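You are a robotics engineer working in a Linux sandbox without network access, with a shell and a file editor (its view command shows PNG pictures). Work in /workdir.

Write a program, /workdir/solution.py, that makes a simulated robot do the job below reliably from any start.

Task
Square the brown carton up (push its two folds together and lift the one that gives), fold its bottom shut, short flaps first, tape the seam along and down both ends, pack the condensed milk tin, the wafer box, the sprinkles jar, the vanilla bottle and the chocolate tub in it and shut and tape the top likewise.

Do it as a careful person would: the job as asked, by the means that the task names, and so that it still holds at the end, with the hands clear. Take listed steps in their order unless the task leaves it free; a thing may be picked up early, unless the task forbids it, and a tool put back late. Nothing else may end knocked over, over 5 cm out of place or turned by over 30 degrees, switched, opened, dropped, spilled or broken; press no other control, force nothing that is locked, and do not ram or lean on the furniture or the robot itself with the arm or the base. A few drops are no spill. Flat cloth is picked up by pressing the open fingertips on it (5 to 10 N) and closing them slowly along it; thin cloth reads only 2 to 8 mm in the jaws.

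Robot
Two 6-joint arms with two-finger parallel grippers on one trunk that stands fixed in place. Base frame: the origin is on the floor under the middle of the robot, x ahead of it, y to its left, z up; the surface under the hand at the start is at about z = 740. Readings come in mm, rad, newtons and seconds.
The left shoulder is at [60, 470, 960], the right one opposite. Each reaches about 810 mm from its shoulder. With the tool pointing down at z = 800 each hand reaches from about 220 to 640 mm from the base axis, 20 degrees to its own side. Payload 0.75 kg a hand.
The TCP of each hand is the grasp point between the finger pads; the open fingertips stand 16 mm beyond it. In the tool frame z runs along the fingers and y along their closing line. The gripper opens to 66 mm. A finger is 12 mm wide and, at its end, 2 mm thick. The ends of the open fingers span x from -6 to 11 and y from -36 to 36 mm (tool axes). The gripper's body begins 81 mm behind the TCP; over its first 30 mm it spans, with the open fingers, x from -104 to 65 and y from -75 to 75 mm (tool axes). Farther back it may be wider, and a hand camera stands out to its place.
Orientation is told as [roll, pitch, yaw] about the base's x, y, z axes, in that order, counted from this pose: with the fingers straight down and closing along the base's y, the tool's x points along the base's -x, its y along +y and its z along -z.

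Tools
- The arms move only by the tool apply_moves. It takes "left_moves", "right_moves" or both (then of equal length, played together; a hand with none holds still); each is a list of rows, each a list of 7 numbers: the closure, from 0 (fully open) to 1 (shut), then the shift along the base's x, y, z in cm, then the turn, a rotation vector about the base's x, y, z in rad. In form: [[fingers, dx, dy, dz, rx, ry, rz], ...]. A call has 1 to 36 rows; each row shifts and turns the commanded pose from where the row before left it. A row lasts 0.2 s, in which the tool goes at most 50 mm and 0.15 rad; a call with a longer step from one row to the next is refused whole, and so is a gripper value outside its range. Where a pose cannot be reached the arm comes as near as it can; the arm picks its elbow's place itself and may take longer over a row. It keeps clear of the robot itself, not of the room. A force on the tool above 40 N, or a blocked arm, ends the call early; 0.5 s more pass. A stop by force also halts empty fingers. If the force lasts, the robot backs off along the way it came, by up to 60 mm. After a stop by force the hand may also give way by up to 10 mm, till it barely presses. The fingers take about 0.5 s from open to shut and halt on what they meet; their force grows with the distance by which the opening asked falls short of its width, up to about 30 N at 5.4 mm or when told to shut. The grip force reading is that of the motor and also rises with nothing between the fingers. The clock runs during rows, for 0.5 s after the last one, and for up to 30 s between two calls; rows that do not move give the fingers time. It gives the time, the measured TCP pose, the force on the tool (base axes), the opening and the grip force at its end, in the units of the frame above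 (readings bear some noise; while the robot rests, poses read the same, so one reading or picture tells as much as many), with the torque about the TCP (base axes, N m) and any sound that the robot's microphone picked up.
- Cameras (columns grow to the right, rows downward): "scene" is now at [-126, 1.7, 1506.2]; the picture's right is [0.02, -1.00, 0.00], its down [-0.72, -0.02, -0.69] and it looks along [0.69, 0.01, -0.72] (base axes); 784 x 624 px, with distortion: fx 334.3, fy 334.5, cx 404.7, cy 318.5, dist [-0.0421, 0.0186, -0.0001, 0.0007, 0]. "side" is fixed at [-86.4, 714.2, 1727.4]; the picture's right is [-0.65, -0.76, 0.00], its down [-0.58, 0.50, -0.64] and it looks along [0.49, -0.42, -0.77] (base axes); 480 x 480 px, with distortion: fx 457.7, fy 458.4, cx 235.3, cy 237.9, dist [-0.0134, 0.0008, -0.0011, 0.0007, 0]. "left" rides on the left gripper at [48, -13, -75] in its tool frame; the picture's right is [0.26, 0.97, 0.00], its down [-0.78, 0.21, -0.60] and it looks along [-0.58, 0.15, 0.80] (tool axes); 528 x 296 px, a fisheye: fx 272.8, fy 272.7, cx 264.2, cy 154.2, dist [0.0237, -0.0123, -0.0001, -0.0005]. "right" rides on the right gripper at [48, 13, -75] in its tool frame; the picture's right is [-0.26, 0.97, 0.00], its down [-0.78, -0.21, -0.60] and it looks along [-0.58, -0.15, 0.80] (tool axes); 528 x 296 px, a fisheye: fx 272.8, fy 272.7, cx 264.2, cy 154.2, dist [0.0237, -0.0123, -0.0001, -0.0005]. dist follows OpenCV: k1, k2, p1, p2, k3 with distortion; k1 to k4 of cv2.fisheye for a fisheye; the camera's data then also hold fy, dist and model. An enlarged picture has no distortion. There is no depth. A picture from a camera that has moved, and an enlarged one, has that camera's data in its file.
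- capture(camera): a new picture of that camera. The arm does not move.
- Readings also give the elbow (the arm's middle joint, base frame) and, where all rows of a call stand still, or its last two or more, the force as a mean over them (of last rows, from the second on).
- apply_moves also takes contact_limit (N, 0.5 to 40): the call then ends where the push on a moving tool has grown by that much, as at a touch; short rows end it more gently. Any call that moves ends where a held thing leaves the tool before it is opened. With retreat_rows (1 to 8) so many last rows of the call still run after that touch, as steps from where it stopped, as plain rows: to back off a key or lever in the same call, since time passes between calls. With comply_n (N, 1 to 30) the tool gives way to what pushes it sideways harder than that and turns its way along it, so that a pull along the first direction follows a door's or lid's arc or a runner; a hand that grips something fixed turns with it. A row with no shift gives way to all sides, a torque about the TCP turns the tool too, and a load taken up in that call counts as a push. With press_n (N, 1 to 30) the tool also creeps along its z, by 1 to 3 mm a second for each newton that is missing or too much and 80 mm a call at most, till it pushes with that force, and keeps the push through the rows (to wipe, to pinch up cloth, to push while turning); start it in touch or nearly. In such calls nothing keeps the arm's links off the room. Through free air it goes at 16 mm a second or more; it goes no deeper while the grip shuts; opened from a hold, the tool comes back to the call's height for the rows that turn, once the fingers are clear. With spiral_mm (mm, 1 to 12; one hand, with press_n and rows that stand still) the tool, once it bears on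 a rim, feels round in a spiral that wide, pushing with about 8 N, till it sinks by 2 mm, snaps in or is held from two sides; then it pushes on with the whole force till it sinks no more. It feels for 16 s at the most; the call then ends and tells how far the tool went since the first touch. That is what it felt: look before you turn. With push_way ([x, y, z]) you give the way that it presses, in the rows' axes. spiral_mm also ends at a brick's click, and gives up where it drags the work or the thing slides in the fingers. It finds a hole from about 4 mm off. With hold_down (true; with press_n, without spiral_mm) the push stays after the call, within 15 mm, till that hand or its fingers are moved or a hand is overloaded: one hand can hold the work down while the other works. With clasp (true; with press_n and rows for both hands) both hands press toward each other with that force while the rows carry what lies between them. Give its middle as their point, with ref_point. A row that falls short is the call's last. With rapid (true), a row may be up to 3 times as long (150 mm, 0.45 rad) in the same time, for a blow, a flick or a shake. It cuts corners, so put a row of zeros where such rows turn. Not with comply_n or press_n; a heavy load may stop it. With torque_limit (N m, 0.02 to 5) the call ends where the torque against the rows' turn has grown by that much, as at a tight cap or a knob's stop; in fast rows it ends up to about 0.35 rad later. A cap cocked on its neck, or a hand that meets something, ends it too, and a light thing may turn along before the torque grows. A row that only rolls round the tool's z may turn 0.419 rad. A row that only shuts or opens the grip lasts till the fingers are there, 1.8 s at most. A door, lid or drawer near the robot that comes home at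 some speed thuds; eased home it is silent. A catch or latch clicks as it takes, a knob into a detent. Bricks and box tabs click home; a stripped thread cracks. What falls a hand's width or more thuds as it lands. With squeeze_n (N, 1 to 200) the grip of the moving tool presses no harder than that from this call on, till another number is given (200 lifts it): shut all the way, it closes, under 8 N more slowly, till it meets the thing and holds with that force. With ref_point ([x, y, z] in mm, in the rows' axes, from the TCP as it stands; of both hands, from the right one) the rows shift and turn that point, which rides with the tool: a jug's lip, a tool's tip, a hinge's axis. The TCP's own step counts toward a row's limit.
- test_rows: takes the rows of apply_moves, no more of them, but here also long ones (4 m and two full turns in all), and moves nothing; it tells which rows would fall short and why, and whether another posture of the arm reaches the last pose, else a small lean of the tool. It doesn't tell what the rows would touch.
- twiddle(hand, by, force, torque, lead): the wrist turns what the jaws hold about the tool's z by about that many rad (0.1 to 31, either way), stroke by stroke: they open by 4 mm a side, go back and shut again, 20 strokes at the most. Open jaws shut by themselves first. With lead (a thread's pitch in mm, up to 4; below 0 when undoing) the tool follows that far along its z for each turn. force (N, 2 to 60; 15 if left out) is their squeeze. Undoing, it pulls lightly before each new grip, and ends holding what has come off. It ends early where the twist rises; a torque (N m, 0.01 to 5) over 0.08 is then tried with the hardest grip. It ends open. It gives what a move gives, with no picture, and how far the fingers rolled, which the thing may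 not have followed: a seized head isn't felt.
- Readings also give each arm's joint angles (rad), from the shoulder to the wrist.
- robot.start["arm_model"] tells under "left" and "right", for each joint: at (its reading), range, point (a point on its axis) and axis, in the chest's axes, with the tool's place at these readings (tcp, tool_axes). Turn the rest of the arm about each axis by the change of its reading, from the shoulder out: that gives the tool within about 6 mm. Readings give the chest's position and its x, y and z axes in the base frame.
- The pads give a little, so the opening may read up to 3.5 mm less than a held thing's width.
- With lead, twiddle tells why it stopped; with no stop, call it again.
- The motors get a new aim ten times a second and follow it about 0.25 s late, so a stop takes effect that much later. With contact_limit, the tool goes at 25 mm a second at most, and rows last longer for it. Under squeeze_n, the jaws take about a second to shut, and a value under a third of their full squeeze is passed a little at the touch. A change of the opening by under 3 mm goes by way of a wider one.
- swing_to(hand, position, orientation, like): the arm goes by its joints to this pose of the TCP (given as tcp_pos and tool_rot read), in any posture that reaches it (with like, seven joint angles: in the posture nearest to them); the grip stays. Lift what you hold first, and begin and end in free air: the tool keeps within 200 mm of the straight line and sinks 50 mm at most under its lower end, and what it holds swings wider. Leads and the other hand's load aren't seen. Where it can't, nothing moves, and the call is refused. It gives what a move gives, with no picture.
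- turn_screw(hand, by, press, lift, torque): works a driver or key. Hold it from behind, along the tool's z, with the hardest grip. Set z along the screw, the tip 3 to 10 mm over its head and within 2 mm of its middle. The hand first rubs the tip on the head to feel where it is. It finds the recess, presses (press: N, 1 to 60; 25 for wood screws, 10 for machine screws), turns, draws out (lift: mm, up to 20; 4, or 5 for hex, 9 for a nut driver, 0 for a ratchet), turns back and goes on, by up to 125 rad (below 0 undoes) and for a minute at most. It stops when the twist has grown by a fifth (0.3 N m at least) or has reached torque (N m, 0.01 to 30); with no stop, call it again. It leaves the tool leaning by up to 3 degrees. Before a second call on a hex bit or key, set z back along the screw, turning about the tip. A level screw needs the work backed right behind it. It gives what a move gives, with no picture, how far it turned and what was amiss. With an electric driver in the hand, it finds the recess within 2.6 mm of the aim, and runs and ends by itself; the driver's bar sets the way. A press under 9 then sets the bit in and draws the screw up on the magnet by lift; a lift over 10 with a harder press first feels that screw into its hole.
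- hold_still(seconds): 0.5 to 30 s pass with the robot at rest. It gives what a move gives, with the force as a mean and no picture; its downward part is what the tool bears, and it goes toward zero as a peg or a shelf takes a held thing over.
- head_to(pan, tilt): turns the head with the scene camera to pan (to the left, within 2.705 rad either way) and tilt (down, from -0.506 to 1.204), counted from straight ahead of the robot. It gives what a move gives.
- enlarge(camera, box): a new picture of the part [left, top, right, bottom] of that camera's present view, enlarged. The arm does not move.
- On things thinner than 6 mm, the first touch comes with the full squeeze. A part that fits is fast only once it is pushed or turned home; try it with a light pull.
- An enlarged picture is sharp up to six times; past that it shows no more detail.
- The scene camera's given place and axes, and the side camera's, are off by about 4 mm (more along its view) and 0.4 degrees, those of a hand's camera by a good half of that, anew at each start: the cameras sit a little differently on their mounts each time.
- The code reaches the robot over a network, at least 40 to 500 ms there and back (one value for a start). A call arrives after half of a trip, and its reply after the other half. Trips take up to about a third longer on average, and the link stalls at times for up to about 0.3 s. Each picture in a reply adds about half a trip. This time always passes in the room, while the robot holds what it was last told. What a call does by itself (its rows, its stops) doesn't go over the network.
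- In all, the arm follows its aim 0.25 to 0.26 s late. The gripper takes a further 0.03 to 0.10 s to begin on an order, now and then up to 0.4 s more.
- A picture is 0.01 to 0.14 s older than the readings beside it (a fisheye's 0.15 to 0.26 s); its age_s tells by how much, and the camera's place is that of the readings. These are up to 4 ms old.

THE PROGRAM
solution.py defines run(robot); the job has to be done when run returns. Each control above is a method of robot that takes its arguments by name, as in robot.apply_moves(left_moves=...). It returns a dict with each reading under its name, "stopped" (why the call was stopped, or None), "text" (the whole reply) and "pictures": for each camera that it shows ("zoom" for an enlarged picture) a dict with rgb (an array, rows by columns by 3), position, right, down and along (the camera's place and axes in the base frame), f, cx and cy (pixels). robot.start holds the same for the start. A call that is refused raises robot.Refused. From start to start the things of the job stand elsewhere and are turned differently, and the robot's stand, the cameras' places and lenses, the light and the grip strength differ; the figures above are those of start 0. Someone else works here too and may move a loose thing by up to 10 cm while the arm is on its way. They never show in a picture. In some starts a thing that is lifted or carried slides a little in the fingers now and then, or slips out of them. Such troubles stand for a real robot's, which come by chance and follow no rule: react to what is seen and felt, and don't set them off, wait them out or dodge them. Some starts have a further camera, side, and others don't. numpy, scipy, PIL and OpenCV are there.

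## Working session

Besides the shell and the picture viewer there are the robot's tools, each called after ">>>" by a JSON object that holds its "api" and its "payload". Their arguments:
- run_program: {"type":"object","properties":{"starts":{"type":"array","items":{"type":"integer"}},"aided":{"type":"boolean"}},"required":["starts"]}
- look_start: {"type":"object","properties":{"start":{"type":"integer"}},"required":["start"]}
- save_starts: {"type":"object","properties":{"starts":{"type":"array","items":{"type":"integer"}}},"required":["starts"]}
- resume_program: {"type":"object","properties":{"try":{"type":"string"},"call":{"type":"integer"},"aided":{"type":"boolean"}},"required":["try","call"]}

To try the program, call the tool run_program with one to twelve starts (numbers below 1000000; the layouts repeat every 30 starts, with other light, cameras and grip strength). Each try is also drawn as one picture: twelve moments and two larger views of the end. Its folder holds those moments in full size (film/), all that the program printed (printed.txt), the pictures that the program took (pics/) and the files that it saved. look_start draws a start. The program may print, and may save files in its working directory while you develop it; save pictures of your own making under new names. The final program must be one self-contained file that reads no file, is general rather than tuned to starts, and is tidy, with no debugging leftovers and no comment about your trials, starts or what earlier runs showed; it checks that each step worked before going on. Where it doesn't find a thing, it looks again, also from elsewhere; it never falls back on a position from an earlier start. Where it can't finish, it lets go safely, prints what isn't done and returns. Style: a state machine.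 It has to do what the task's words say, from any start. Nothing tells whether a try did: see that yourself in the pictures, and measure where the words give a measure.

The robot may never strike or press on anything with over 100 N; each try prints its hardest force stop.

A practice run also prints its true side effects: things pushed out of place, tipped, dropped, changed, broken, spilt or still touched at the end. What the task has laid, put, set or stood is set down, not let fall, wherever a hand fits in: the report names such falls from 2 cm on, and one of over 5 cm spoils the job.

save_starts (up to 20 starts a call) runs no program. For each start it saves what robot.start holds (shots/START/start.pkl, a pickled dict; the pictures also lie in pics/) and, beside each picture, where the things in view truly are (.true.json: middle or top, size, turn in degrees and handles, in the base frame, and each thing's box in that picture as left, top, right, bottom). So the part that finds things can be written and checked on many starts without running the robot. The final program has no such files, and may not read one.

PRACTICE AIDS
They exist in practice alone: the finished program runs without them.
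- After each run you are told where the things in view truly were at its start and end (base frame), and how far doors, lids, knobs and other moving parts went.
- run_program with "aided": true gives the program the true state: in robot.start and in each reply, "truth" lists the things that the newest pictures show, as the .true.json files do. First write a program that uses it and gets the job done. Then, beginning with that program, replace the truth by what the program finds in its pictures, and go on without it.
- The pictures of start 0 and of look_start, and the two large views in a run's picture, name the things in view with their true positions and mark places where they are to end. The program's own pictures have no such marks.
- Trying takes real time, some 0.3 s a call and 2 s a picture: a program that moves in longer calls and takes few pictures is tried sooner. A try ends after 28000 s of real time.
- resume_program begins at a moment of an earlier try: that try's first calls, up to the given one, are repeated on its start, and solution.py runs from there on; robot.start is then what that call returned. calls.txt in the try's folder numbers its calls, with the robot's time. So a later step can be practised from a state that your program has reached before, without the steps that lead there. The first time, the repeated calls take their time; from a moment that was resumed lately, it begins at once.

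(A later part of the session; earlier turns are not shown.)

```bash
cd /workdir && sed -n 1,380p src/p5.py
```

```text
# ---------------------------------------------------------------- the job

FURNITURE = [Solid([550, 0, TABLE - 40], [340, 1000, 40])]
UNSEEN = [Solid([600, 0, 800], [400, 1000, 80]), Solid([800, 0, 900], [180, 1000, 150])]
REST = {'left': np.array([280.0, 430.0, 1080.0]), 'right': np.array([280.0, -520.0, 1080.0])}
MOST_STEPS, MOST_TROUBLES, MOST_REPEATS = 130, 16, 5
WIDE = 108
# The room asked for around a hand that takes a good. The map of the room errs on the safe side, so it may be cut into at need.
LEEWAYS = 6, 1, -6, -14
PAIRS = [BACK, FRONT], [NEAR, FAR]
SQUARE = range(84, 97, 3)
SHUT = dict.fromkeys(range(4), (85, 95))
SPRUNG = {**SHUT, BACK: (25, 95), FRONT: (25, 95)}


class Job:
    """The state machine. Each state is a method that does one step, checks it and returns the next state."""

    def __init__(self, robot):
        self.arms = Arms(robot)
        self.eyes = Eyes(robot, self.arms)
        self.carton = self.gun = self.flat_place = self.place = None
        self.goods, self.packed = {}, {}
        self.upright = self.shut = self.taped = False
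        self.carried = self.missing = self.hold = None
        self.fold_height, self.rips, self.leeway = 9.0, 0, LEEWAYS[0]

    # ---- helpers

    def station(self, upright, corner=90.0, flaps=(0, 0, 0, 0)):
        """The carton where both hands can work on it."""
        return Carton.standing(*self.place, -46, upright, corner, flaps)

    def around(self, *but):
        """All that an arm may run into, but for some things."""
        if not self.carton:
            return UNSEEN
        things = [thing for thing in (self.carton, self.gun, self.eyes.room) if thing not in but]
        goods = [good.solid() for name, good in {**self.goods, **self.packed}.items() if name not in but]
        return FURNITURE + goods + [solid for thing in things for solid in thing.solids()]

    def begin(self, side, stroke, grip=None, but=()):
        """Take a hand to the first pose of a stroke, in the posture that suits all of it."""
        path = ease(side, stroke)[1]
        if path is None:
            raise Trouble(f'the {side} arm cannot follow its stroke')
        self.arms.travel(side, path[0], self.around(*but), grip)

    def rest(self, *sides):
        for side in sides or SIDES:
            if norm(self.arms.pose(side)[0] - REST[side]) > 30:
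                self.begin(side, [(REST[side], TOOL_DOWN)])

    def begin_both(self, strokes, grip):
        """Take both hands to their strokes; the one whose place is free goes first."""
        paths = {side: ease(side, strokes[side])[1] for side in SIDES}
        if any(path is None for path in paths.values()):
            raise Trouble('an arm cannot follow its stroke')
        room = {side: body(side, paths[side][0]).clearance([self.arms.body(OTHER[side])]) for side in SIDES}
        first = max(SIDES, key=room.get)
        if room[first] < 20:
            self.rest(OTHER[first])
        for side in (first, OTHER[first]):
            self.arms.travel(side, paths[side][0], self.around(), grip)

    def look(self, expected=None, flaps=None, corners=None, reach=12):
        """Find the carton again. Flaps gives the least and the greatest angle of those flaps that have been moved."""
        expected, flaps = expected or self.carton, flaps or {}
        play = [np.ptp(flaps[k]) / 2 if k in flaps else 7.5 * (expected.c[2] > 0.5) for k in range(4)]
        expected = expected.folded({k: np.mean(span) for k, span in flaps.items()})
        self.carton = self.eyes.carton(expected, reach, [expected.corner] if corners is None else corners, play, [good.solid() for good in self.goods.values()])
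        return self.carton

    def was_moved(self):
        """Tells whether the carton lies elsewhere than it did."""
        before = self.carton
        return norm(self.look(reach=WIDE).centre - before.centre) > 6

    # ---- finding things and making room

    def tour(self):
        """Shots of the table from all outlooks that are free."""
        shots = []
        for side in SIDES:
            for q in OUTLOOKS:
                if not self.carton or body(side, q).clearance(self.around()) > 20:
                    self.arms.travel(side, q, self.around(), 0)
                    shots.append(self.eyes.shot(side))
            for a in (-50, 50) if self.upright and side == 'right' else ():
                self.begin(side, easiest(side, [[(self.carton.at(a, 0, 90), leaning(-np.sign(a) * self.carton.a, 12, 180))],
                                                [(self.carton.at(a, 0, 90), leaning(self.carton.b, 12, 180))]]), 0)
                shots.append(self.eyes.shot(side))
            self.rest(side)
        return shots

    def survey(self):
        """Look at the table with the head and from many sides with both hands."""
        self.arms.settle()
        self.rest()
        self.eyes.aim()
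        self.carton, self.gun, self.goods = self.eyes.survey(self.tour())
        roll = self.gun.at(Gun.ROLL)[1]
        self.flat_place = Carton.lying(438, max(roll + 255, -240), -94)
        self.place = 405, max(roll + 225, -170)
        return self.make_room

    def swept(self):
        """The space near the table that the carton and the left hand will pass through before the goods are packed."""
        way, sliding = sliding_strokes(self.carton, self.flat_place, self.gun.solids())
        box = self.station(True)
        solids = [Solid(flat.centre, [177, 90, 132], flat.axes) for flat in way] + [
            Solid(box.centre, [LONG / 2 + a, SHORT / 2 + b, 90], box.axes) for a, b in ((68, 0), (0, 68))]
        for strokes in (sliding, joined(squaring_strokes(self.flat_place, 10), 'down', 'push', 'lift', 'open', 'ease', 'off'),
                        joined(flipping_strokes(self.station(False), box)), *(spreading_strokes(box, flaps) for flaps in PAIRS)):
            path = ease('left', strokes['left'])[1]
            if path is not None:
                hand = body('left', path)
                low = hand.centres[..., 2] - hand.radii < TABLE + 100
                solids += [Balls(hand.centres[low], np.broadcast_to(hand.radii, low.shape)[low])] * bool(low.any())
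        return solids

    def free_places(self, good, swept):
        """Places on the bare table that leave room around a good, first those near the right shoulder and far from the table's edge."""
        kind, spots = good.kind, grid(range(220, 660, 8), range(-150, 340, 8), [TABLE + good.kind.height])
        things = self.carton.solids() + [other.solid() for other in self.goods.values() if other is not good]
        ways = unit((spots - SHOULDER['right']) * LEVEL) * (kind.half[0] - 15) * (not kind.radius)
        rooms = [[self.eyes.room.bare_around(ends) + 12] + [solid.distance(ends - z * Z) + 4 * (solid in swept) for solid in things + swept for z in (0, 50)]
                 for ends in (spots - ways, spots + ways)]
        room = np.min(rooms, (0, 1)) - (kind.radius or kind.half[1] + 4)
        palm_room = np.min([solid.distance(spots + 80 * Z) for solid in self.station(True, flaps=[-60] * 4).solids()], 0)
        cost = np.minimum(norm((spots - SHOULDER['right']) * LEVEL), 680) + 0.1 * norm(spots - good.centre)
        cost -= 3 * np.minimum(room, 30) + 1.5 * np.minimum(palm_room, 85) + 0.6 * np.minimum(spots[:, 0], 400)
        return [Good.standing(good.name, *spot[:2], 0 if kind.radius else bearing(spot - SHOULDER['right']))
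                for spot in peaks(spots, (2000 - cost) * (room > 15), 24, 26)]

    def make_room(self):
        """Move one of the goods that stand in the way of the work on the carton."""
        self.rest()
        self.look(reach=WIDE)
        self.gun = self.eyes.gun(self.gun)
        self.goods, swept = self.eyes.goods(self.goods, []), self.swept()
        hindering = sorted((good for good in self.goods.values() if gap(good, swept) < 7), key=lambda good: gap(good, swept))
        if not hindering:
            return self.slide
        for self.leeway, good in itertools.product(LEEWAYS, hindering):
            if self.shift_good(good, self.free_places(good, swept)):
                return self.make_room
        raise Trouble(f'the {hindering[0].name} cannot be moved out of the way')

    def slide(self):
        """Drag the flat carton to where both folds are in reach."""
        arms, flat, target = self.arms, self.carton, self.flat_place
        if (np.abs(flat.centre - target.centre) < [12, 9, 99]).all() and abs(flat.yaw - target.yaw) < 4:
            return self.square
        beyond = target.moved(target.pose + np.clip(target.pose - flat.pose, -3, 3))
        strokes = sliding_strokes(flat, beyond, self.gun.solids())[1]
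        self.begin_both(strokes, 1)
        if self.was_moved():
            return self.make_room
        arms.move(**{side: strokes[side][1] for side in SIDES})
        arms.move(**{side: strokes[side][2] for side in SIDES}, speed=40)
        for side in SIDES:
            arms[side].press(12)
        arms.move(**{side: strokes[side][2:-1] for side in SIDES}, speed=50)
        for side in SIDES:
            arms[side].press(0)
        arms.move(**{side: strokes[side][-1] for side in SIDES})
        self.look(target, reach=32)
        return self.slide

    # ---- setting the carton up

    def square(self):
        """Push the two folds together and lift the one that gives."""
        arms, flat = self.arms, self.carton

        def tip(side):
            p, R = arms.pose(side)
            return p + R @ TIP_EDGE

        phases = squaring_strokes(flat, self.fold_height)
        self.begin_both(joined(phases, 'down', 'push', 'lift', 'open'), 1)
        if self.was_moved():
            return self.make_room
        arms.move(**phases['down'], speed=60)
        print('   z', tip('left')[2] - TABLE, tip('right')[2] - TABLE)  #D
        phases = squaring_strokes(flat, 2 * self.fold_height + TABLE - tip('right')[2])
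        arms.move(**phases['push'], speed=20)
        print('   D', norm(tip('right') - tip('left')))  #D
        if norm(tip('right') - tip('left')) < 333:
            self.fold_height -= 1.8
            arms.shift(left=70 * Z - 20 * flat.a, right=60 * Z + 10 * flat.a)
            self.look()
            return self.slide
        arms.move(**phases['lift'], speed=60)
        print('   D', norm(tip('right') - tip('left')))  #D
        if self.look(flat.sheared(40), corners=(2, 30, 35, 40, 45)).corner < 20:
            self.fold_height += 1.3
            arms.move(**phases['lower'], speed=80)
            self.look()
            return self.slide
        for name, speed in (('open', 70), ('ease', 100), ('off', 150)):
            arms.move(**phases[name], speed=speed)
        if self.look(Carton.lying(*(flat.centre + 8 * flat.a)[:2], flat.yaw, 38), corners=range(2, 71, 4), reach=28).corner < 25:
            raise Trouble('the carton did not open')
        return self.stand

    def stand(self):
        """Take the opened carton by its upper bottom flap and stand it bottom up."""
        arms, tube = self.arms, self.carton
        target = self.station(False)
        target = target.moved(target.pose + [-14, 3, 0])
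        stroke = easiest('right', [standing_stroke(tube, target, swivel) for swivel in (12, 16, 8, 20, 4)])
        self.begin('left', [placed(target.at(-270, 60, 120), leaning(target.a, 55))], 0)
        self.begin('right', stroke, 0)
        arms.move(right=stroke[1:4], speed=80)
        arms.move(right=(stroke[3][0] + 10 * Z, None, 1), rest=2)
        if not 1 < arms.opening('right') < 7:
            raise Trouble('the hand missed the flap')
        arms.move(right=stroke[4:7], rest=2)
        arms.move(right=stroke[7:], speed=40)
        self.look(target, corners=tube.corner + np.array([-1, 1, 3]), reach=16)
        return self.fold_first_flap

    def fold_first_flap(self):
        """While the right hand holds the carton, fold its near short flap, which squares it and keeps it so."""
        held = self.carton
        shapes = [held.sheared(corner) for corner in np.linspace(held.corner, 90, 7)]
        self.carton = box = shapes[-1]
        keys = [(shapes[0], 0, 100, 35), (shapes[0], 0, 55, 25)] + [(shape, 0, 55, 4) for shape in shapes]
        keys += [(box, angle, 56 - angle / 10, 5) for angle in (10, 20, 30, 45, 60, 75, 90, 108)]
        stroke = [finger(shape.flap(NEAR, *key, -23), leaning(box.a, 55), -box.b) for shape, *key in keys]
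        self.arms.move(left=stroke[:2])
        self.arms.move(left=stroke[2:], speed=50)
        self.arms.move(left=[finger(box.flap(NEAR, *key, -33), leaning(box.a, 55), -box.b) for key in ((80, 48, 15), (30, 55, 35), (0, -14, 20), (0, -14, 3))])
        if self.look(flaps={NEAR: (20, 90)}, corners=range(60, 94, 3)).corner < 78:
            raise Trouble('the carton is not square')
        self.arms.move(right=(None, None, 0.5), rest=2)
        self.arms.move(right=(self.arms.goal('right')[0] + 70 * Z + 10 * box.a - 10 * box.b, turn(box.a, 14) @ leaning(-box.a, 10)))
        return self.fold_second_flap

    def fold_second_flap(self):
        """Fold the far short flap while the left hand backs the carton."""
        box = self.carton
        keys = [(0, 110, 27), (0, 56, 17)] + [(angle, 56 - angle / 12, 2) for angle in range(0, 106, 15)] + [(50, 56, 20)]
        stroke = [finger(box.flap(FAR, *key, -10), leaning(box.b, 8), box.a) for key in keys]
        self.arms.move(right=stroke[:2])
        self.arms.move(right=stroke[2:], speed=60)
        self.arms.move(left=[placed(box.at(-150, 0, height), leaning(box.a, 55)) for height in (0, 100)])
        self.look(flaps={NEAR: (20, 90), FAR: (20, 90)}, corners=SQUARE)
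        return self.fold_short_flaps

    def fold_short_flaps(self):
        """Push both short flaps down at once, and end with a finger of the right hand on each."""
        arms, box = self.arms, self.carton
        near, far = np.linspace(np.minimum(box.flaps[:2], 65) - 5, [92, 76], 7).T
        left = [(near[0], 100, 40), (near[0], 50, 25)] + [(angle, 55 - angle / 6, 5) for angle in near]
        left = [tip_on_flap(box, NEAR, leaning(box.a, 60), *key) for key in left]
        R = leaning(box.b, 8)
        right = [(far[0], 100, 32), (far[0], 58, 17)] + [(angle, np.interp(angle, [50, 76], [56, 63]), 2) for angle in far]
        right = [finger(box.flap(FAR, *key, -20), R, box.a) for key in right]
        self.begin_both({'left': left, 'right': right}, 0)
        arms.move(left=left[1], right=right[1])
        arms.move(left=left[2:], right=right[2:], speed=45)
        box = self.look(flaps={NEAR: (60, 110), FAR: (70, 85)})
        arms.move(right=[placed(box.at(0, -20, height), R) for height in (7, -18)], speed=45)
        arms.move(left=[placed(box.at(-70, 0, 25), left[0][1]), placed(box.at(-135, 0, 100), left[0][1])])
        self.look(flaps={NEAR: (70, 115), FAR: (70, 115)}, corners=SQUARE)
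        return self.fold_long_flaps

    def fold_long_flaps(self):
        """Fold the back flap over the short ones, hold it there and fold the front flap."""
        arms, box = self.arms, self.carton
        z = lean(turn(Z, -25) @ box.a, 52)
        R = tool_axes(z, np.cross(box.b - 0.27 * Z, z))
        keys = [(0, 110, 45), (0, 56, 35), (0, 56, 15)] + [(angle, 56, 5) for angle in range(0, 91, 15)] + [(90, 60, 5)]
        back = [finger(box.flap(BACK, *key, -60), R, -box.b) for key in keys + [(90, 60, 20), (60, 56, 35), (30, 56, 85)]]
        self.begin('left', back, 0)
        arms.move(left=back[1:3])
        arms.move(left=back[3:-4], speed=40)
        arms['left'].press(12)
        arms.move(left=back[-4], rest=2)
        arms.move(right=placed(box.at(30, -40, 92), leaning(box.b, 8)))
        box = self.look(flaps={NEAR: (80, 95), FAR: (80, 95), BACK: (80, 95)})
        R = leaning(turn(Z, 20) @ box.b, 33)
        keys = [(0, 110, 52), (0, 55, 30)] + [(angle, 55, 5) for angle in (0, 15, 30, 45, 60, 75, 90, 98)] + [(60, 55, 32), (40, 55, 82)]
        front = [tip_on_flap(box, FRONT, R, *key, -45) for key in keys]
        arms.move(right=front[:2])
        arms.move(right=front[2:-2], speed=50)
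        arms['left'].press(0)
        arms.move(left=back[-3:], right=front[-3:], speed=100)
        if min(self.look(flaps={**SHUT, BACK: (0, 80), FRONT: (0, 80)}).flaps[2:]) < 18:
            raise Trouble('a long flap did not fold')
        self.shut = True
        return self.check_tape

    # ---- taping

    def hold_long_flaps(self):
        """Hold both long flaps down with the left hand. Those of the top gape too wide for it, so the right hand helps."""
        arms, box = self.arms, self.carton
        left = [placed(box.at(-60, b * self.upright, c), leaning(box.a, 45)) for b, c in ((14, 90), (14, 35), (0, 5))]
        keys = [(15, 105, 50), (15, 55, 25)] + [(angle, 55, 5) for angle in (30, 45, 60, 75, 90, 98)] + [(90, 55, 30), (70, 55, 90)]
        right = [tip_on_flap(box, FRONT, leaning(turn(Z, 20) @ box.b, 33), *key, 30) for key in keys]
        if self.upright:
            self.begin_both({'left': left, 'right': right}, 0)
            arms.move(right=right[1:-2], speed=60)
        else:
            self.begin('left', left, 0)
        arms['left'].press(22)
        arms.move(left=left[1:], speed=40)
        if self.upright:
            arms.move(right=right[-2:])
        if min(self.look(flaps=SPRUNG).flaps[2:]) < 55:
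            raise Trouble('the long flaps are not held down')
        self.look(flaps=SHUT)
        return self.take_gun

    def gun_stroke(self):
        """The way down onto the gun's handle, and the posture above it."""
        p = self.gun.at(Gun.HANDLE)
        strokes = [[(p + height * Z, self.gun.axes @ turn(X, cant) @ Gun.hold(43)) for height in (70, 6, 0)] for cant in (7, -7, 10, -10)]
        choices = [(stroke, trace('right', stroke, q)) for stroke in strokes for q in postures('right', *stroke[0]) if q[4] < 0 and q[5] < 0]
        choices = [(stroke, path) for stroke, path in choices if path is not None]
        if not choices:
            raise Trouble('the tape gun is out of reach')
        stroke, path = max(choices, key=lambda choice: min(margin(choice[1]).min(), 0.08))
        return stroke, path[0]

    def bear_gun(self, weight):
        R = Gun.hold(52)
        self.arms['right'].loads = [((Gun.WEIGHT_AT - Gun.HANDLE) @ R, -weight * Z)] if weight else []
        self.arms['right'].held = [np.column_stack([(Gun.BALLS[:, :3] - Gun.HANDLE) @ R, Gun.BALLS[:, 3]])] if weight else []

    def take_gun(self):
        arms = self.arms
        arms.travel('right', self.gun_stroke()[1], self.around(), 0.2)
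        self.gun = self.eyes.gun_at_hand(self.gun)
        stroke, q = self.gun_stroke()
        arms.travel('right', q, self.around())
        arms.move(right=stroke[-1], speed=50)
        arms.move(right=(None, None, 1), rest=3)
        if 17 < arms.opening('right') < 27:
            self.hold = -Gun.HANDLE @ Gun.hold(52), 52
            self.bear_gun(3.7)
            arms.move(right=stroke[0], speed=40)
        if not 17 < arms.opening('right') < 27:
            arms.move(right=(None, None, 0.2), rest=2)
            self.bear_gun(0)
            raise Trouble('the tape gun is not in the hand')
        return self.tape

    def roll(self, *keys, **options):
        """Move the gun's roller through keys (a, c, slant); tells how often the tape was heard to come off its roll."""
        self.arms.heard = ''
        self.arms.move(right=[taping_pose(self.carton, self.hold, *key) for key in keys], **options)
        print(' r', self.arms.heard.count('rip'), 'snap' * ('snap' in self.arms.heard), sep='', end='')  #D
        return self.arms.heard.count('rip')

    def tape(self):
        """See how the gun sits in the hand, and roll the tape up the far end."""
        box = self.carton
        keys = (130, 35, -35), (135, -50, -42), (0, 3, 0), (-100, -55, 58)
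        self.begin('right', [taping_pose(box, self.hold, *key) for key in keys], but=[self.gun])
        self.hold = self.eyes.held_gun()
        self.bear_gun(7)
        self.roll((140, 10, -40), (135, -52, -42), (122, -52, -42), speed=80)
        self.rips += self.roll((100, -52, -42), (100, -4, -42), (118, 0, -40), speed=30)
        if not self.rips:
            raise Trouble('the tape does not stick to the far end')
        return self.tape_seam

    def tape_seam(self):
        """Roll the tape along the seam, the left hand stepping aside on the way, then down the near end, and cut it there."""
        arms, box = self.arms, self.carton
        self.roll((116, 22, -28), (93, 22, -15), speed=50)
        self.roll((93, 3, -15), (30, 3, -6), speed=35)
        arms['left'].press(0)
```

```bash
cd /workdir && sed -n 381,720p src/p5.py
```

```text
        arms.shift(left=10 * Z, speed=30)
        arms.shift(left=30 * Z - 30 * box.a)
        R = leaning(turn(Z, -51) @ box.a, 63)
        arms.move(left=[(*placed(box.at(-70, 80, 40), R), 1), placed(box.at(-10, 55, 30), R)])
        arms.move(left=placed(box.at(-10, 55, 5), R), speed=30)
        arms['left'].press(24)
        arms.move(left=(None, None))
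        self.roll((-95, 3, 3), (-97, 22, 10), speed=40)
        self.roll((-124, 18, 45), (-124, -8, 58), speed=50, spin=25)
        self.roll((-97, -8, 58), (-97, -56, 58), speed=30)
        self.roll((-112, -58, 36), (-150, -56, 32), (-150, 60, 20), speed=80, spin=25)
        arms['left'].press(0)
        arms.move(left=placed(box.at(-10, 55, 35), R))
        self.bear_gun(3.7)
        self.rest('left')
        return self.put_gun_back

    def lay_gun_down(self):
        arms = self.arms
        stroke, q = self.gun_stroke()
        arms.travel('right', q, self.around(self.gun))
        arms.move(right=stroke[1], speed=40)
        self.bear_gun(0)
        arms.move(right=stroke[2])
        arms.move(right=(None, None, 0.2), rest=2)
        arms.move(right=stroke[0])

    def put_gun_back(self):
        self.lay_gun_down()
        self.look(flaps=SPRUNG, reach=24)
        return self.check_tape

    def check_tape(self):
        """Go on if the seam is taped, or else tape it."""
        if self.rips and self.eyes.is_taped(self.carton):
            self.carton, self.taped = self.carton.folded(dict.fromkeys(range(4), 90)), True
            return self.finish if self.upright else self.flip
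        self.carton = self.carton.folded({BACK: 40, FRONT: 35})
        return self.centre if self.astray() else self.hold_long_flaps

    # ---- packing

    def flip(self):
        """Clasp the carton between both hands and turn its open top up."""
        target = self.station(True)
        phases = flipping_strokes(self.carton, target)
        self.begin_both(joined(phases), 0)
        for name, speed, spin in (('down', 150, 35), ('clasp', 30, 35), ('lift', 60, 23), ('roll', 60, 35), ('lower', 50, 23),
                                  ('loose', 40, 35), ('off', 150, 35)):
            self.arms.move(**phases[name], speed=speed, spin=spin)
        self.carton, self.upright, self.shut, self.taped, self.rips = target, True, False, False, 0
        self.look(target, dict.fromkeys(range(4), (-25, 25)), SQUARE, 24)
        return self.spread

    def spread(self):
        """Bend the top flaps outward, two opposite ones at a time, so that a hand fits into the carton."""
        for flaps in PAIRS:
            if max(self.carton.flaps[flaps]) > -42:
                strokes = spreading_strokes(self.carton, flaps)
                self.begin_both(strokes, 1)
                self.arms.move(**strokes, speed=70)
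                self.look(flaps=dict.fromkeys(flaps, (-110, 10)), reach=24)
                return self.spread
        return self.pack

    def takings(self, side, good, manner):
        """The grips with which a hand can take a good, those with the most room first."""
        solids, found = self.around(good.name), []
        sure = self.around(good.name, self.eyes.room)
        for grip in grips(good, *manner):
            stroke = taking_stroke(good, grip)
            if postures(side, *stroke[1]) and hand_room(side, stroke[1], sure + [good.solid()], grip.opening) > 1:
                found.append((min(ease(side, stroke, solids, grip.opening)[0], 20), grip))
        return [grip for room, grip in sorted(found, key=lambda choice: -choice[0]) if room > self.leeway]

    def into_carton(self, good, grip):
        """The room left at best, and the place, when the right hand sets a gripped good into the carton."""
        box, choices = self.carton, []
        solids = box.solids()[:8] + [other.solid() for other in self.packed.values()]
        turns = range(0, 360, 15) if good.kind.radius else good.kind.slot[2] + np.array([0, 180])
        for angle, da, db in itertools.product(turns, (0, -2, 2), (0, -3, 3)):
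            a, b = good.kind.slot[0] + da, good.kind.slot[1] + db
            place = Good.standing(good.name, *box.at(a, b, 0)[:2], box.yaw + angle, FLOOR)
            room = min(hand_room('right', grip_pose(place, grip), solids, good.kind.width + 8), gap(place, solids), 10)
            choices.append((room - 0.4 * np.hypot(da, db), place))
        for room, place in sorted(choices, key=lambda choice: -choice[0]):
            if ease('right', setting_stroke(place, grip, 150))[0] > 10:
                return room, place
        return -np.inf, None

    def packing(self, good, most, need):
        """A grip with which the right hand can both take a good and set it into the carton, and the place there."""
        best = need, None
        for manner in manners(good, most):
            for grip in {grip.axes[2, 0] > 1e-6: grip for grip in self.takings('right', good, manner)[::-1]}.values():
                room, place = self.into_carton(good, grip)
                if room > 4.5:
                    return grip, place
                if room > best[0]:
                    best = room, (grip, place)
        return best[1]

    def shift_good(self, good, places, suits=bool):
        """Move a good to one of some places on the table that suits; tells whether a hand can do so."""
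        solids, suited = self.around(good.name), {}
        turns = good.yaw + np.array(sorted(range(-160, 181, 20), key=abs))
        if not good.kind.radius:
            places = [Good(good.name, place.centre, turn(Z, place.yaw + yaw)) for place in places for yaw in (0, 30, -30, 60, -60)]
        for manner, side in itertools.product(manners(good, 90), SIDES):
            reach = UPPER + FORE + HAND * sin(manner[0]) - 8
            near = [place for place in places if norm((place.centre - SHOULDER[side]) * LEVEL) < reach]
            for place, grip in itertools.product(near, self.takings(side, good, manner)[:4] if near else []):
                for yaw in turns if good.kind.radius else (place.yaw, place.yaw + 180):
                    target = Good(good.name, place.centre, turn(Z, yaw))
                    if suited.get(place, True) and ease(side, setting_stroke(target, grip), solids, grip.opening)[0] > max(self.leeway + 2, 2):
                        suited[place] = suits(place)
                        if suited[place]:
                            if self.take(side, good, grip):
                                self.set_down(side, target, grip, 20, grip.opening)
                                self.goods[good.name] = place
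                            return True
        return False

    def take(self, side, good, grip):
        """Pick a good up, unless it turns out to stand elsewhere."""
        arms, width = self.arms, good.kind.width
        self.begin(side, taking_stroke(good, grip), 1 - grip.opening / 66)
        seen = self.eyes.at_hand(side, good)
        if not seen:
            self.missing = good.name
            raise Trouble(f'the {good.name} is not where it was')
        print('   take', side, good.name, grip.tilt, (seen.centre - good.centre)[:2], end='')  #D
        if norm(seen.centre - good.centre) > 8 or not (good.kind.radius and good.stands) and abs(wrap(seen.yaw - good.yaw, 180)) > 8:
            self.goods[good.name] = seen
            return False
        stroke = taking_stroke(Good(good.name, seen.centre, good.axes), grip)
        arms.move(**{side: stroke[:2]}, speed=70)
        arms.move(**{side: (None, None, 1)}, rest=2)
        if abs(arms.opening(side) - width + 1.5) > 5:
            arms.move(**{side: (None, None, 1 - grip.opening / 66)}, rest=2)
            arms.move(**{side: stroke[0]}, speed=70)
            raise Trouble(f'the hand missed the {good.name}')
        arms[side].held, self.carried = [held_balls(good, grip)], (good, grip)
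        arms.move(**{side: stroke[2]}, speed=60)
        return True

    def carry(self, side, name, stroke):
        """Take a held good to the start of a stroke: straight up, across as low as there is room, and down."""
        arms, start, best = self.arms, self.arms.goal(side), (-12, None)
        solids = TRUNK + self.around(name) + [arms.body(OTHER[side])]
        for across in carrying_strokes(start, stroke[0]):
            path = trace(side, [start, *across, *stroke], arms[side].q)
            if path is not None and margin(path).min() > 0.04 and np.abs(path[:, 4]).min() > 0.15:
                path = trace(side, [start, *across, stroke[0]], arms[side].q)
                level = forward(side, path)[0][:, 2] > across[0][0][2] - 1
                room = body(side, path, arms.opening(side), arms[side].held).clearance(solids)
                room = (room - 10 * (level & np.roll(level, 1) & np.roll(level, -1)))[1:-1].min()
                if room > best[0]:
                    best = room, across
                if room > 2:
                    break
        if best[0] <= 2:
            with contextlib.suppress(Blocked if best[1] else ()):
                return self.begin(side, stroke, but=[name])
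        arms.move(**{side: best[1][0]}, speed=90)
        arms.move(**{side: best[1][1:] + stroke[:1]})

    def set_down(self, side, place, grip, height, opening):
        arms = self.arms
        stroke = setting_stroke(place, grip, height)
        self.carry(side, place.name, stroke)
        arms.move(**{side: stroke[1]}, speed=110)
        arms.move(**{side: stroke[2]}, speed=30)
        if arms.opening(side) < 8:
            raise Trouble(f'the {place.name} has slipped from the hand')
        if height > 100 and arms.pose(side)[0][2] > stroke[2][0][2] + 20:
            raise Trouble(f'the {place.name} does not go down into its place')
        arms.move(**{side: (None, None, 1 - opening / 66)}, rest=2)
        arms[side].held, self.carried = [], None
        arms.move(**{side: (stroke[2][0] + max(height - 30, 50) * Z, None)}, speed=110)

    def pack(self):
        """Set the next good into the carton, or bring one into the right hand's reach."""
        self.rest()
        self.look()
        if not self.goods:
            return self.raise_flaps
        self.goods = self.eyes.goods(self.goods, self.carton.solids())
        for self.leeway in LEEWAYS:
            for good in self.goods.values():
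                plan = good.stands and self.packing(good, 15 if self.leeway > 0 else 40, self.leeway / 4)
                if plan:
                    if self.take('right', good, plan[0]):
                        self.stow(*plan)
                    return self.pack
            for good in self.goods.values():
                if self.shift_good(good, self.free_places(good, []), lambda place: self.packing(place, 10, 1.5 + self.leeway / 4)):
                    return self.pack
        raise Trouble('no hand can get at the goods')

    def stow(self, grip, place):
        """Set the good in the right hand into the carton, and see that it stands there."""
        self.set_down('right', place, grip, 150, place.kind.width + 8)
        self.arms.move(right=(None, None, 0))
        seen = self.eyes.in_carton(place)
        if not seen:
            self.missing = place.name
            raise Trouble(f'the {place.name} is not to be seen in the carton')
        self.packed[place.name] = seen
        del self.goods[place.name]

    def raise_flaps(self):
        """Bring the spread flaps upright again, two opposite ones at a time."""
        for flaps in PAIRS:
            if min(self.carton.flaps[flaps]) < -20:
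                strokes = raising_strokes(self.carton, flaps)
                self.begin_both(strokes, 1)
                self.arms.move(**strokes, speed=80)
                self.look(flaps=dict.fromkeys(flaps, (-70, 50)))
                return self.raise_flaps
        return self.centre if self.astray() else self.fold_short_flaps

    def finish(self):
        self.rest()

    # ---- after a mishap

    def back_off(self, side):
        """Draw a hand back from what it may be touching."""
        p, R = self.arms.goal(side)
        for way in (50 * Z - 25 * R[:, 2], 40 * Z, -30 * R[:, 2]):
            if p[2] < TABLE + 300 and trace(side, [(p, R), (p + way, R)], self.arms[side].q) is not None:
                return self.arms.shift(**{side: way}, speed=60)

    def let_go(self):
        """Put back what the hands still hold, and take both out of the way."""
        arms = self.arms
        for side in SIDES:
            arms[side].press(0)
        arms.settle()
        for side in SIDES:
            if arms.opening(side) < 8 and (arms[side].held or arms.opening(side) > 1):
                if arms[side].held and self.carried:
                    self.missing, self.carried = self.carried[0].name, None
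                arms[side].held = []
                arms.move(**{side: (None, None, 0.6)}, rest=2)
            self.back_off(side)
            if arms[side].held and self.carried:
                self.set_down(side, *self.carried, 20, self.carried[1].opening)
            elif arms[side].held:
                self.bear_gun(3.7)
                self.lay_gun_down()
        self.rest()

    def recover(self):
        """Let go, find the carton and the tape gun again, and go on with the step that the carton's shape calls for."""
        self.let_go()
        if not self.carton:
            return self.survey
        self.gun = self.eyes.gun(self.gun)
        if self.carton.c[2] < 0.5:
            box = self.look(corners=range(2, 71, 6), reach=WIDE)
            return self.search if self.missing else self.stand if box.corner > 25 else self.make_room
        if self.shut:
            self.look(flaps=SPRUNG, reach=WIDE)
            return self.check_tape
        self.look(reach=WIDE)
        box = self.look(flaps=dict.fromkeys(range(4), (-90, 100)), corners=SQUARE if self.upright else range(24, 97, 6), reach=32)
        if self.missing:
            return self.search
        if box.corner < 78 or not self.upright and max(box.flaps[:2]) < 25:
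            return self.stand
        if self.upright and self.goods:
            return self.spread
        if box.flaps[BACK] > 18 and min(box.flaps[:2]) > 70:
            self.begin('right', [placed(box.at(0, -20, 90), leaning(box.b, 8))], 0)
            return self.fold_long_flaps
        return self.raise_flaps

    def search(self):
        """Look everywhere for the good that has gone missing."""
        name = self.missing
        others = [good.solid() for good in {**self.goods, **self.packed}.values() if good.name != name] + self.gun.solids()
        rating, good = self.eyes.anywhere(name, [], self.carton, others)
        if rating < 0.3:
            rating, good = self.eyes.anywhere(name, self.tour(), self.carton, others)
        if rating < 0.15:
            raise Trouble(f'the {name} is not to be seen')
        self.goods[name], self.missing = good, None
        if self.upright and Solid(self.carton.centre, [LONG / 2, SHORT / 2, WALL], self.carton.axes).distance(good.centre) < 0:
            self.packed[name] = self.goods.pop(name)
        return self.spread if self.upright else self.make_room

    def astray(self):
        """Tells whether the carton stands too far from its station for the hands to work on it."""
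        off = self.carton.pose - self.station(self.upright).pose
        return norm(off[:2]) > 20 or abs(off[2]) > 4.5

    def centre(self):
        """Bring the carton back to its station."""
        target = self.carton.moved(self.station(self.upright).pose)
        strokes = centring_strokes(self.carton, target)
        self.begin_both(strokes, 0)
        self.arms.move(**strokes, speed=45)
        self.look(target, reach=32)
        return self.check_tape if self.shut else self.fold_short_flaps

    def undone(self):
        """The parts of the job that are still to do."""
        parts = ['square the carton up', 'fold its bottom shut', 'tape its bottom', 'pack the ' + ', the '.join(self.goods or GOODS),
                 'fold its top shut', 'tape its top']
        if self.upright:
            return parts[4 - bool(self.goods) + self.shut + self.taped:]
        return parts[bool(self.carton and self.carton.corner > 78) + self.shut + self.taped:]


def run(robot):
    job = Job(robot)
    state, troubles = job.survey, []
    for _ in range(MOST_STEPS):
        try:
            state = state()
        except (Trouble, robot.Refused) as trouble:
            print(f'{state.__name__}: {trouble}')
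            troubles.append(str(trouble))
            state = job.recover if len(troubles) < MOST_TROUBLES and troubles.count(str(trouble)) < MOST_REPEATS else None
        if not state:
            break
    if job.undone():
        with contextlib.suppress(Trouble, robot.Refused):
            job.let_go()
        print('Not done: ' + '; '.join(job.undone()) + '.')
    else:
        print('The carton is packed, shut and taped.')
```

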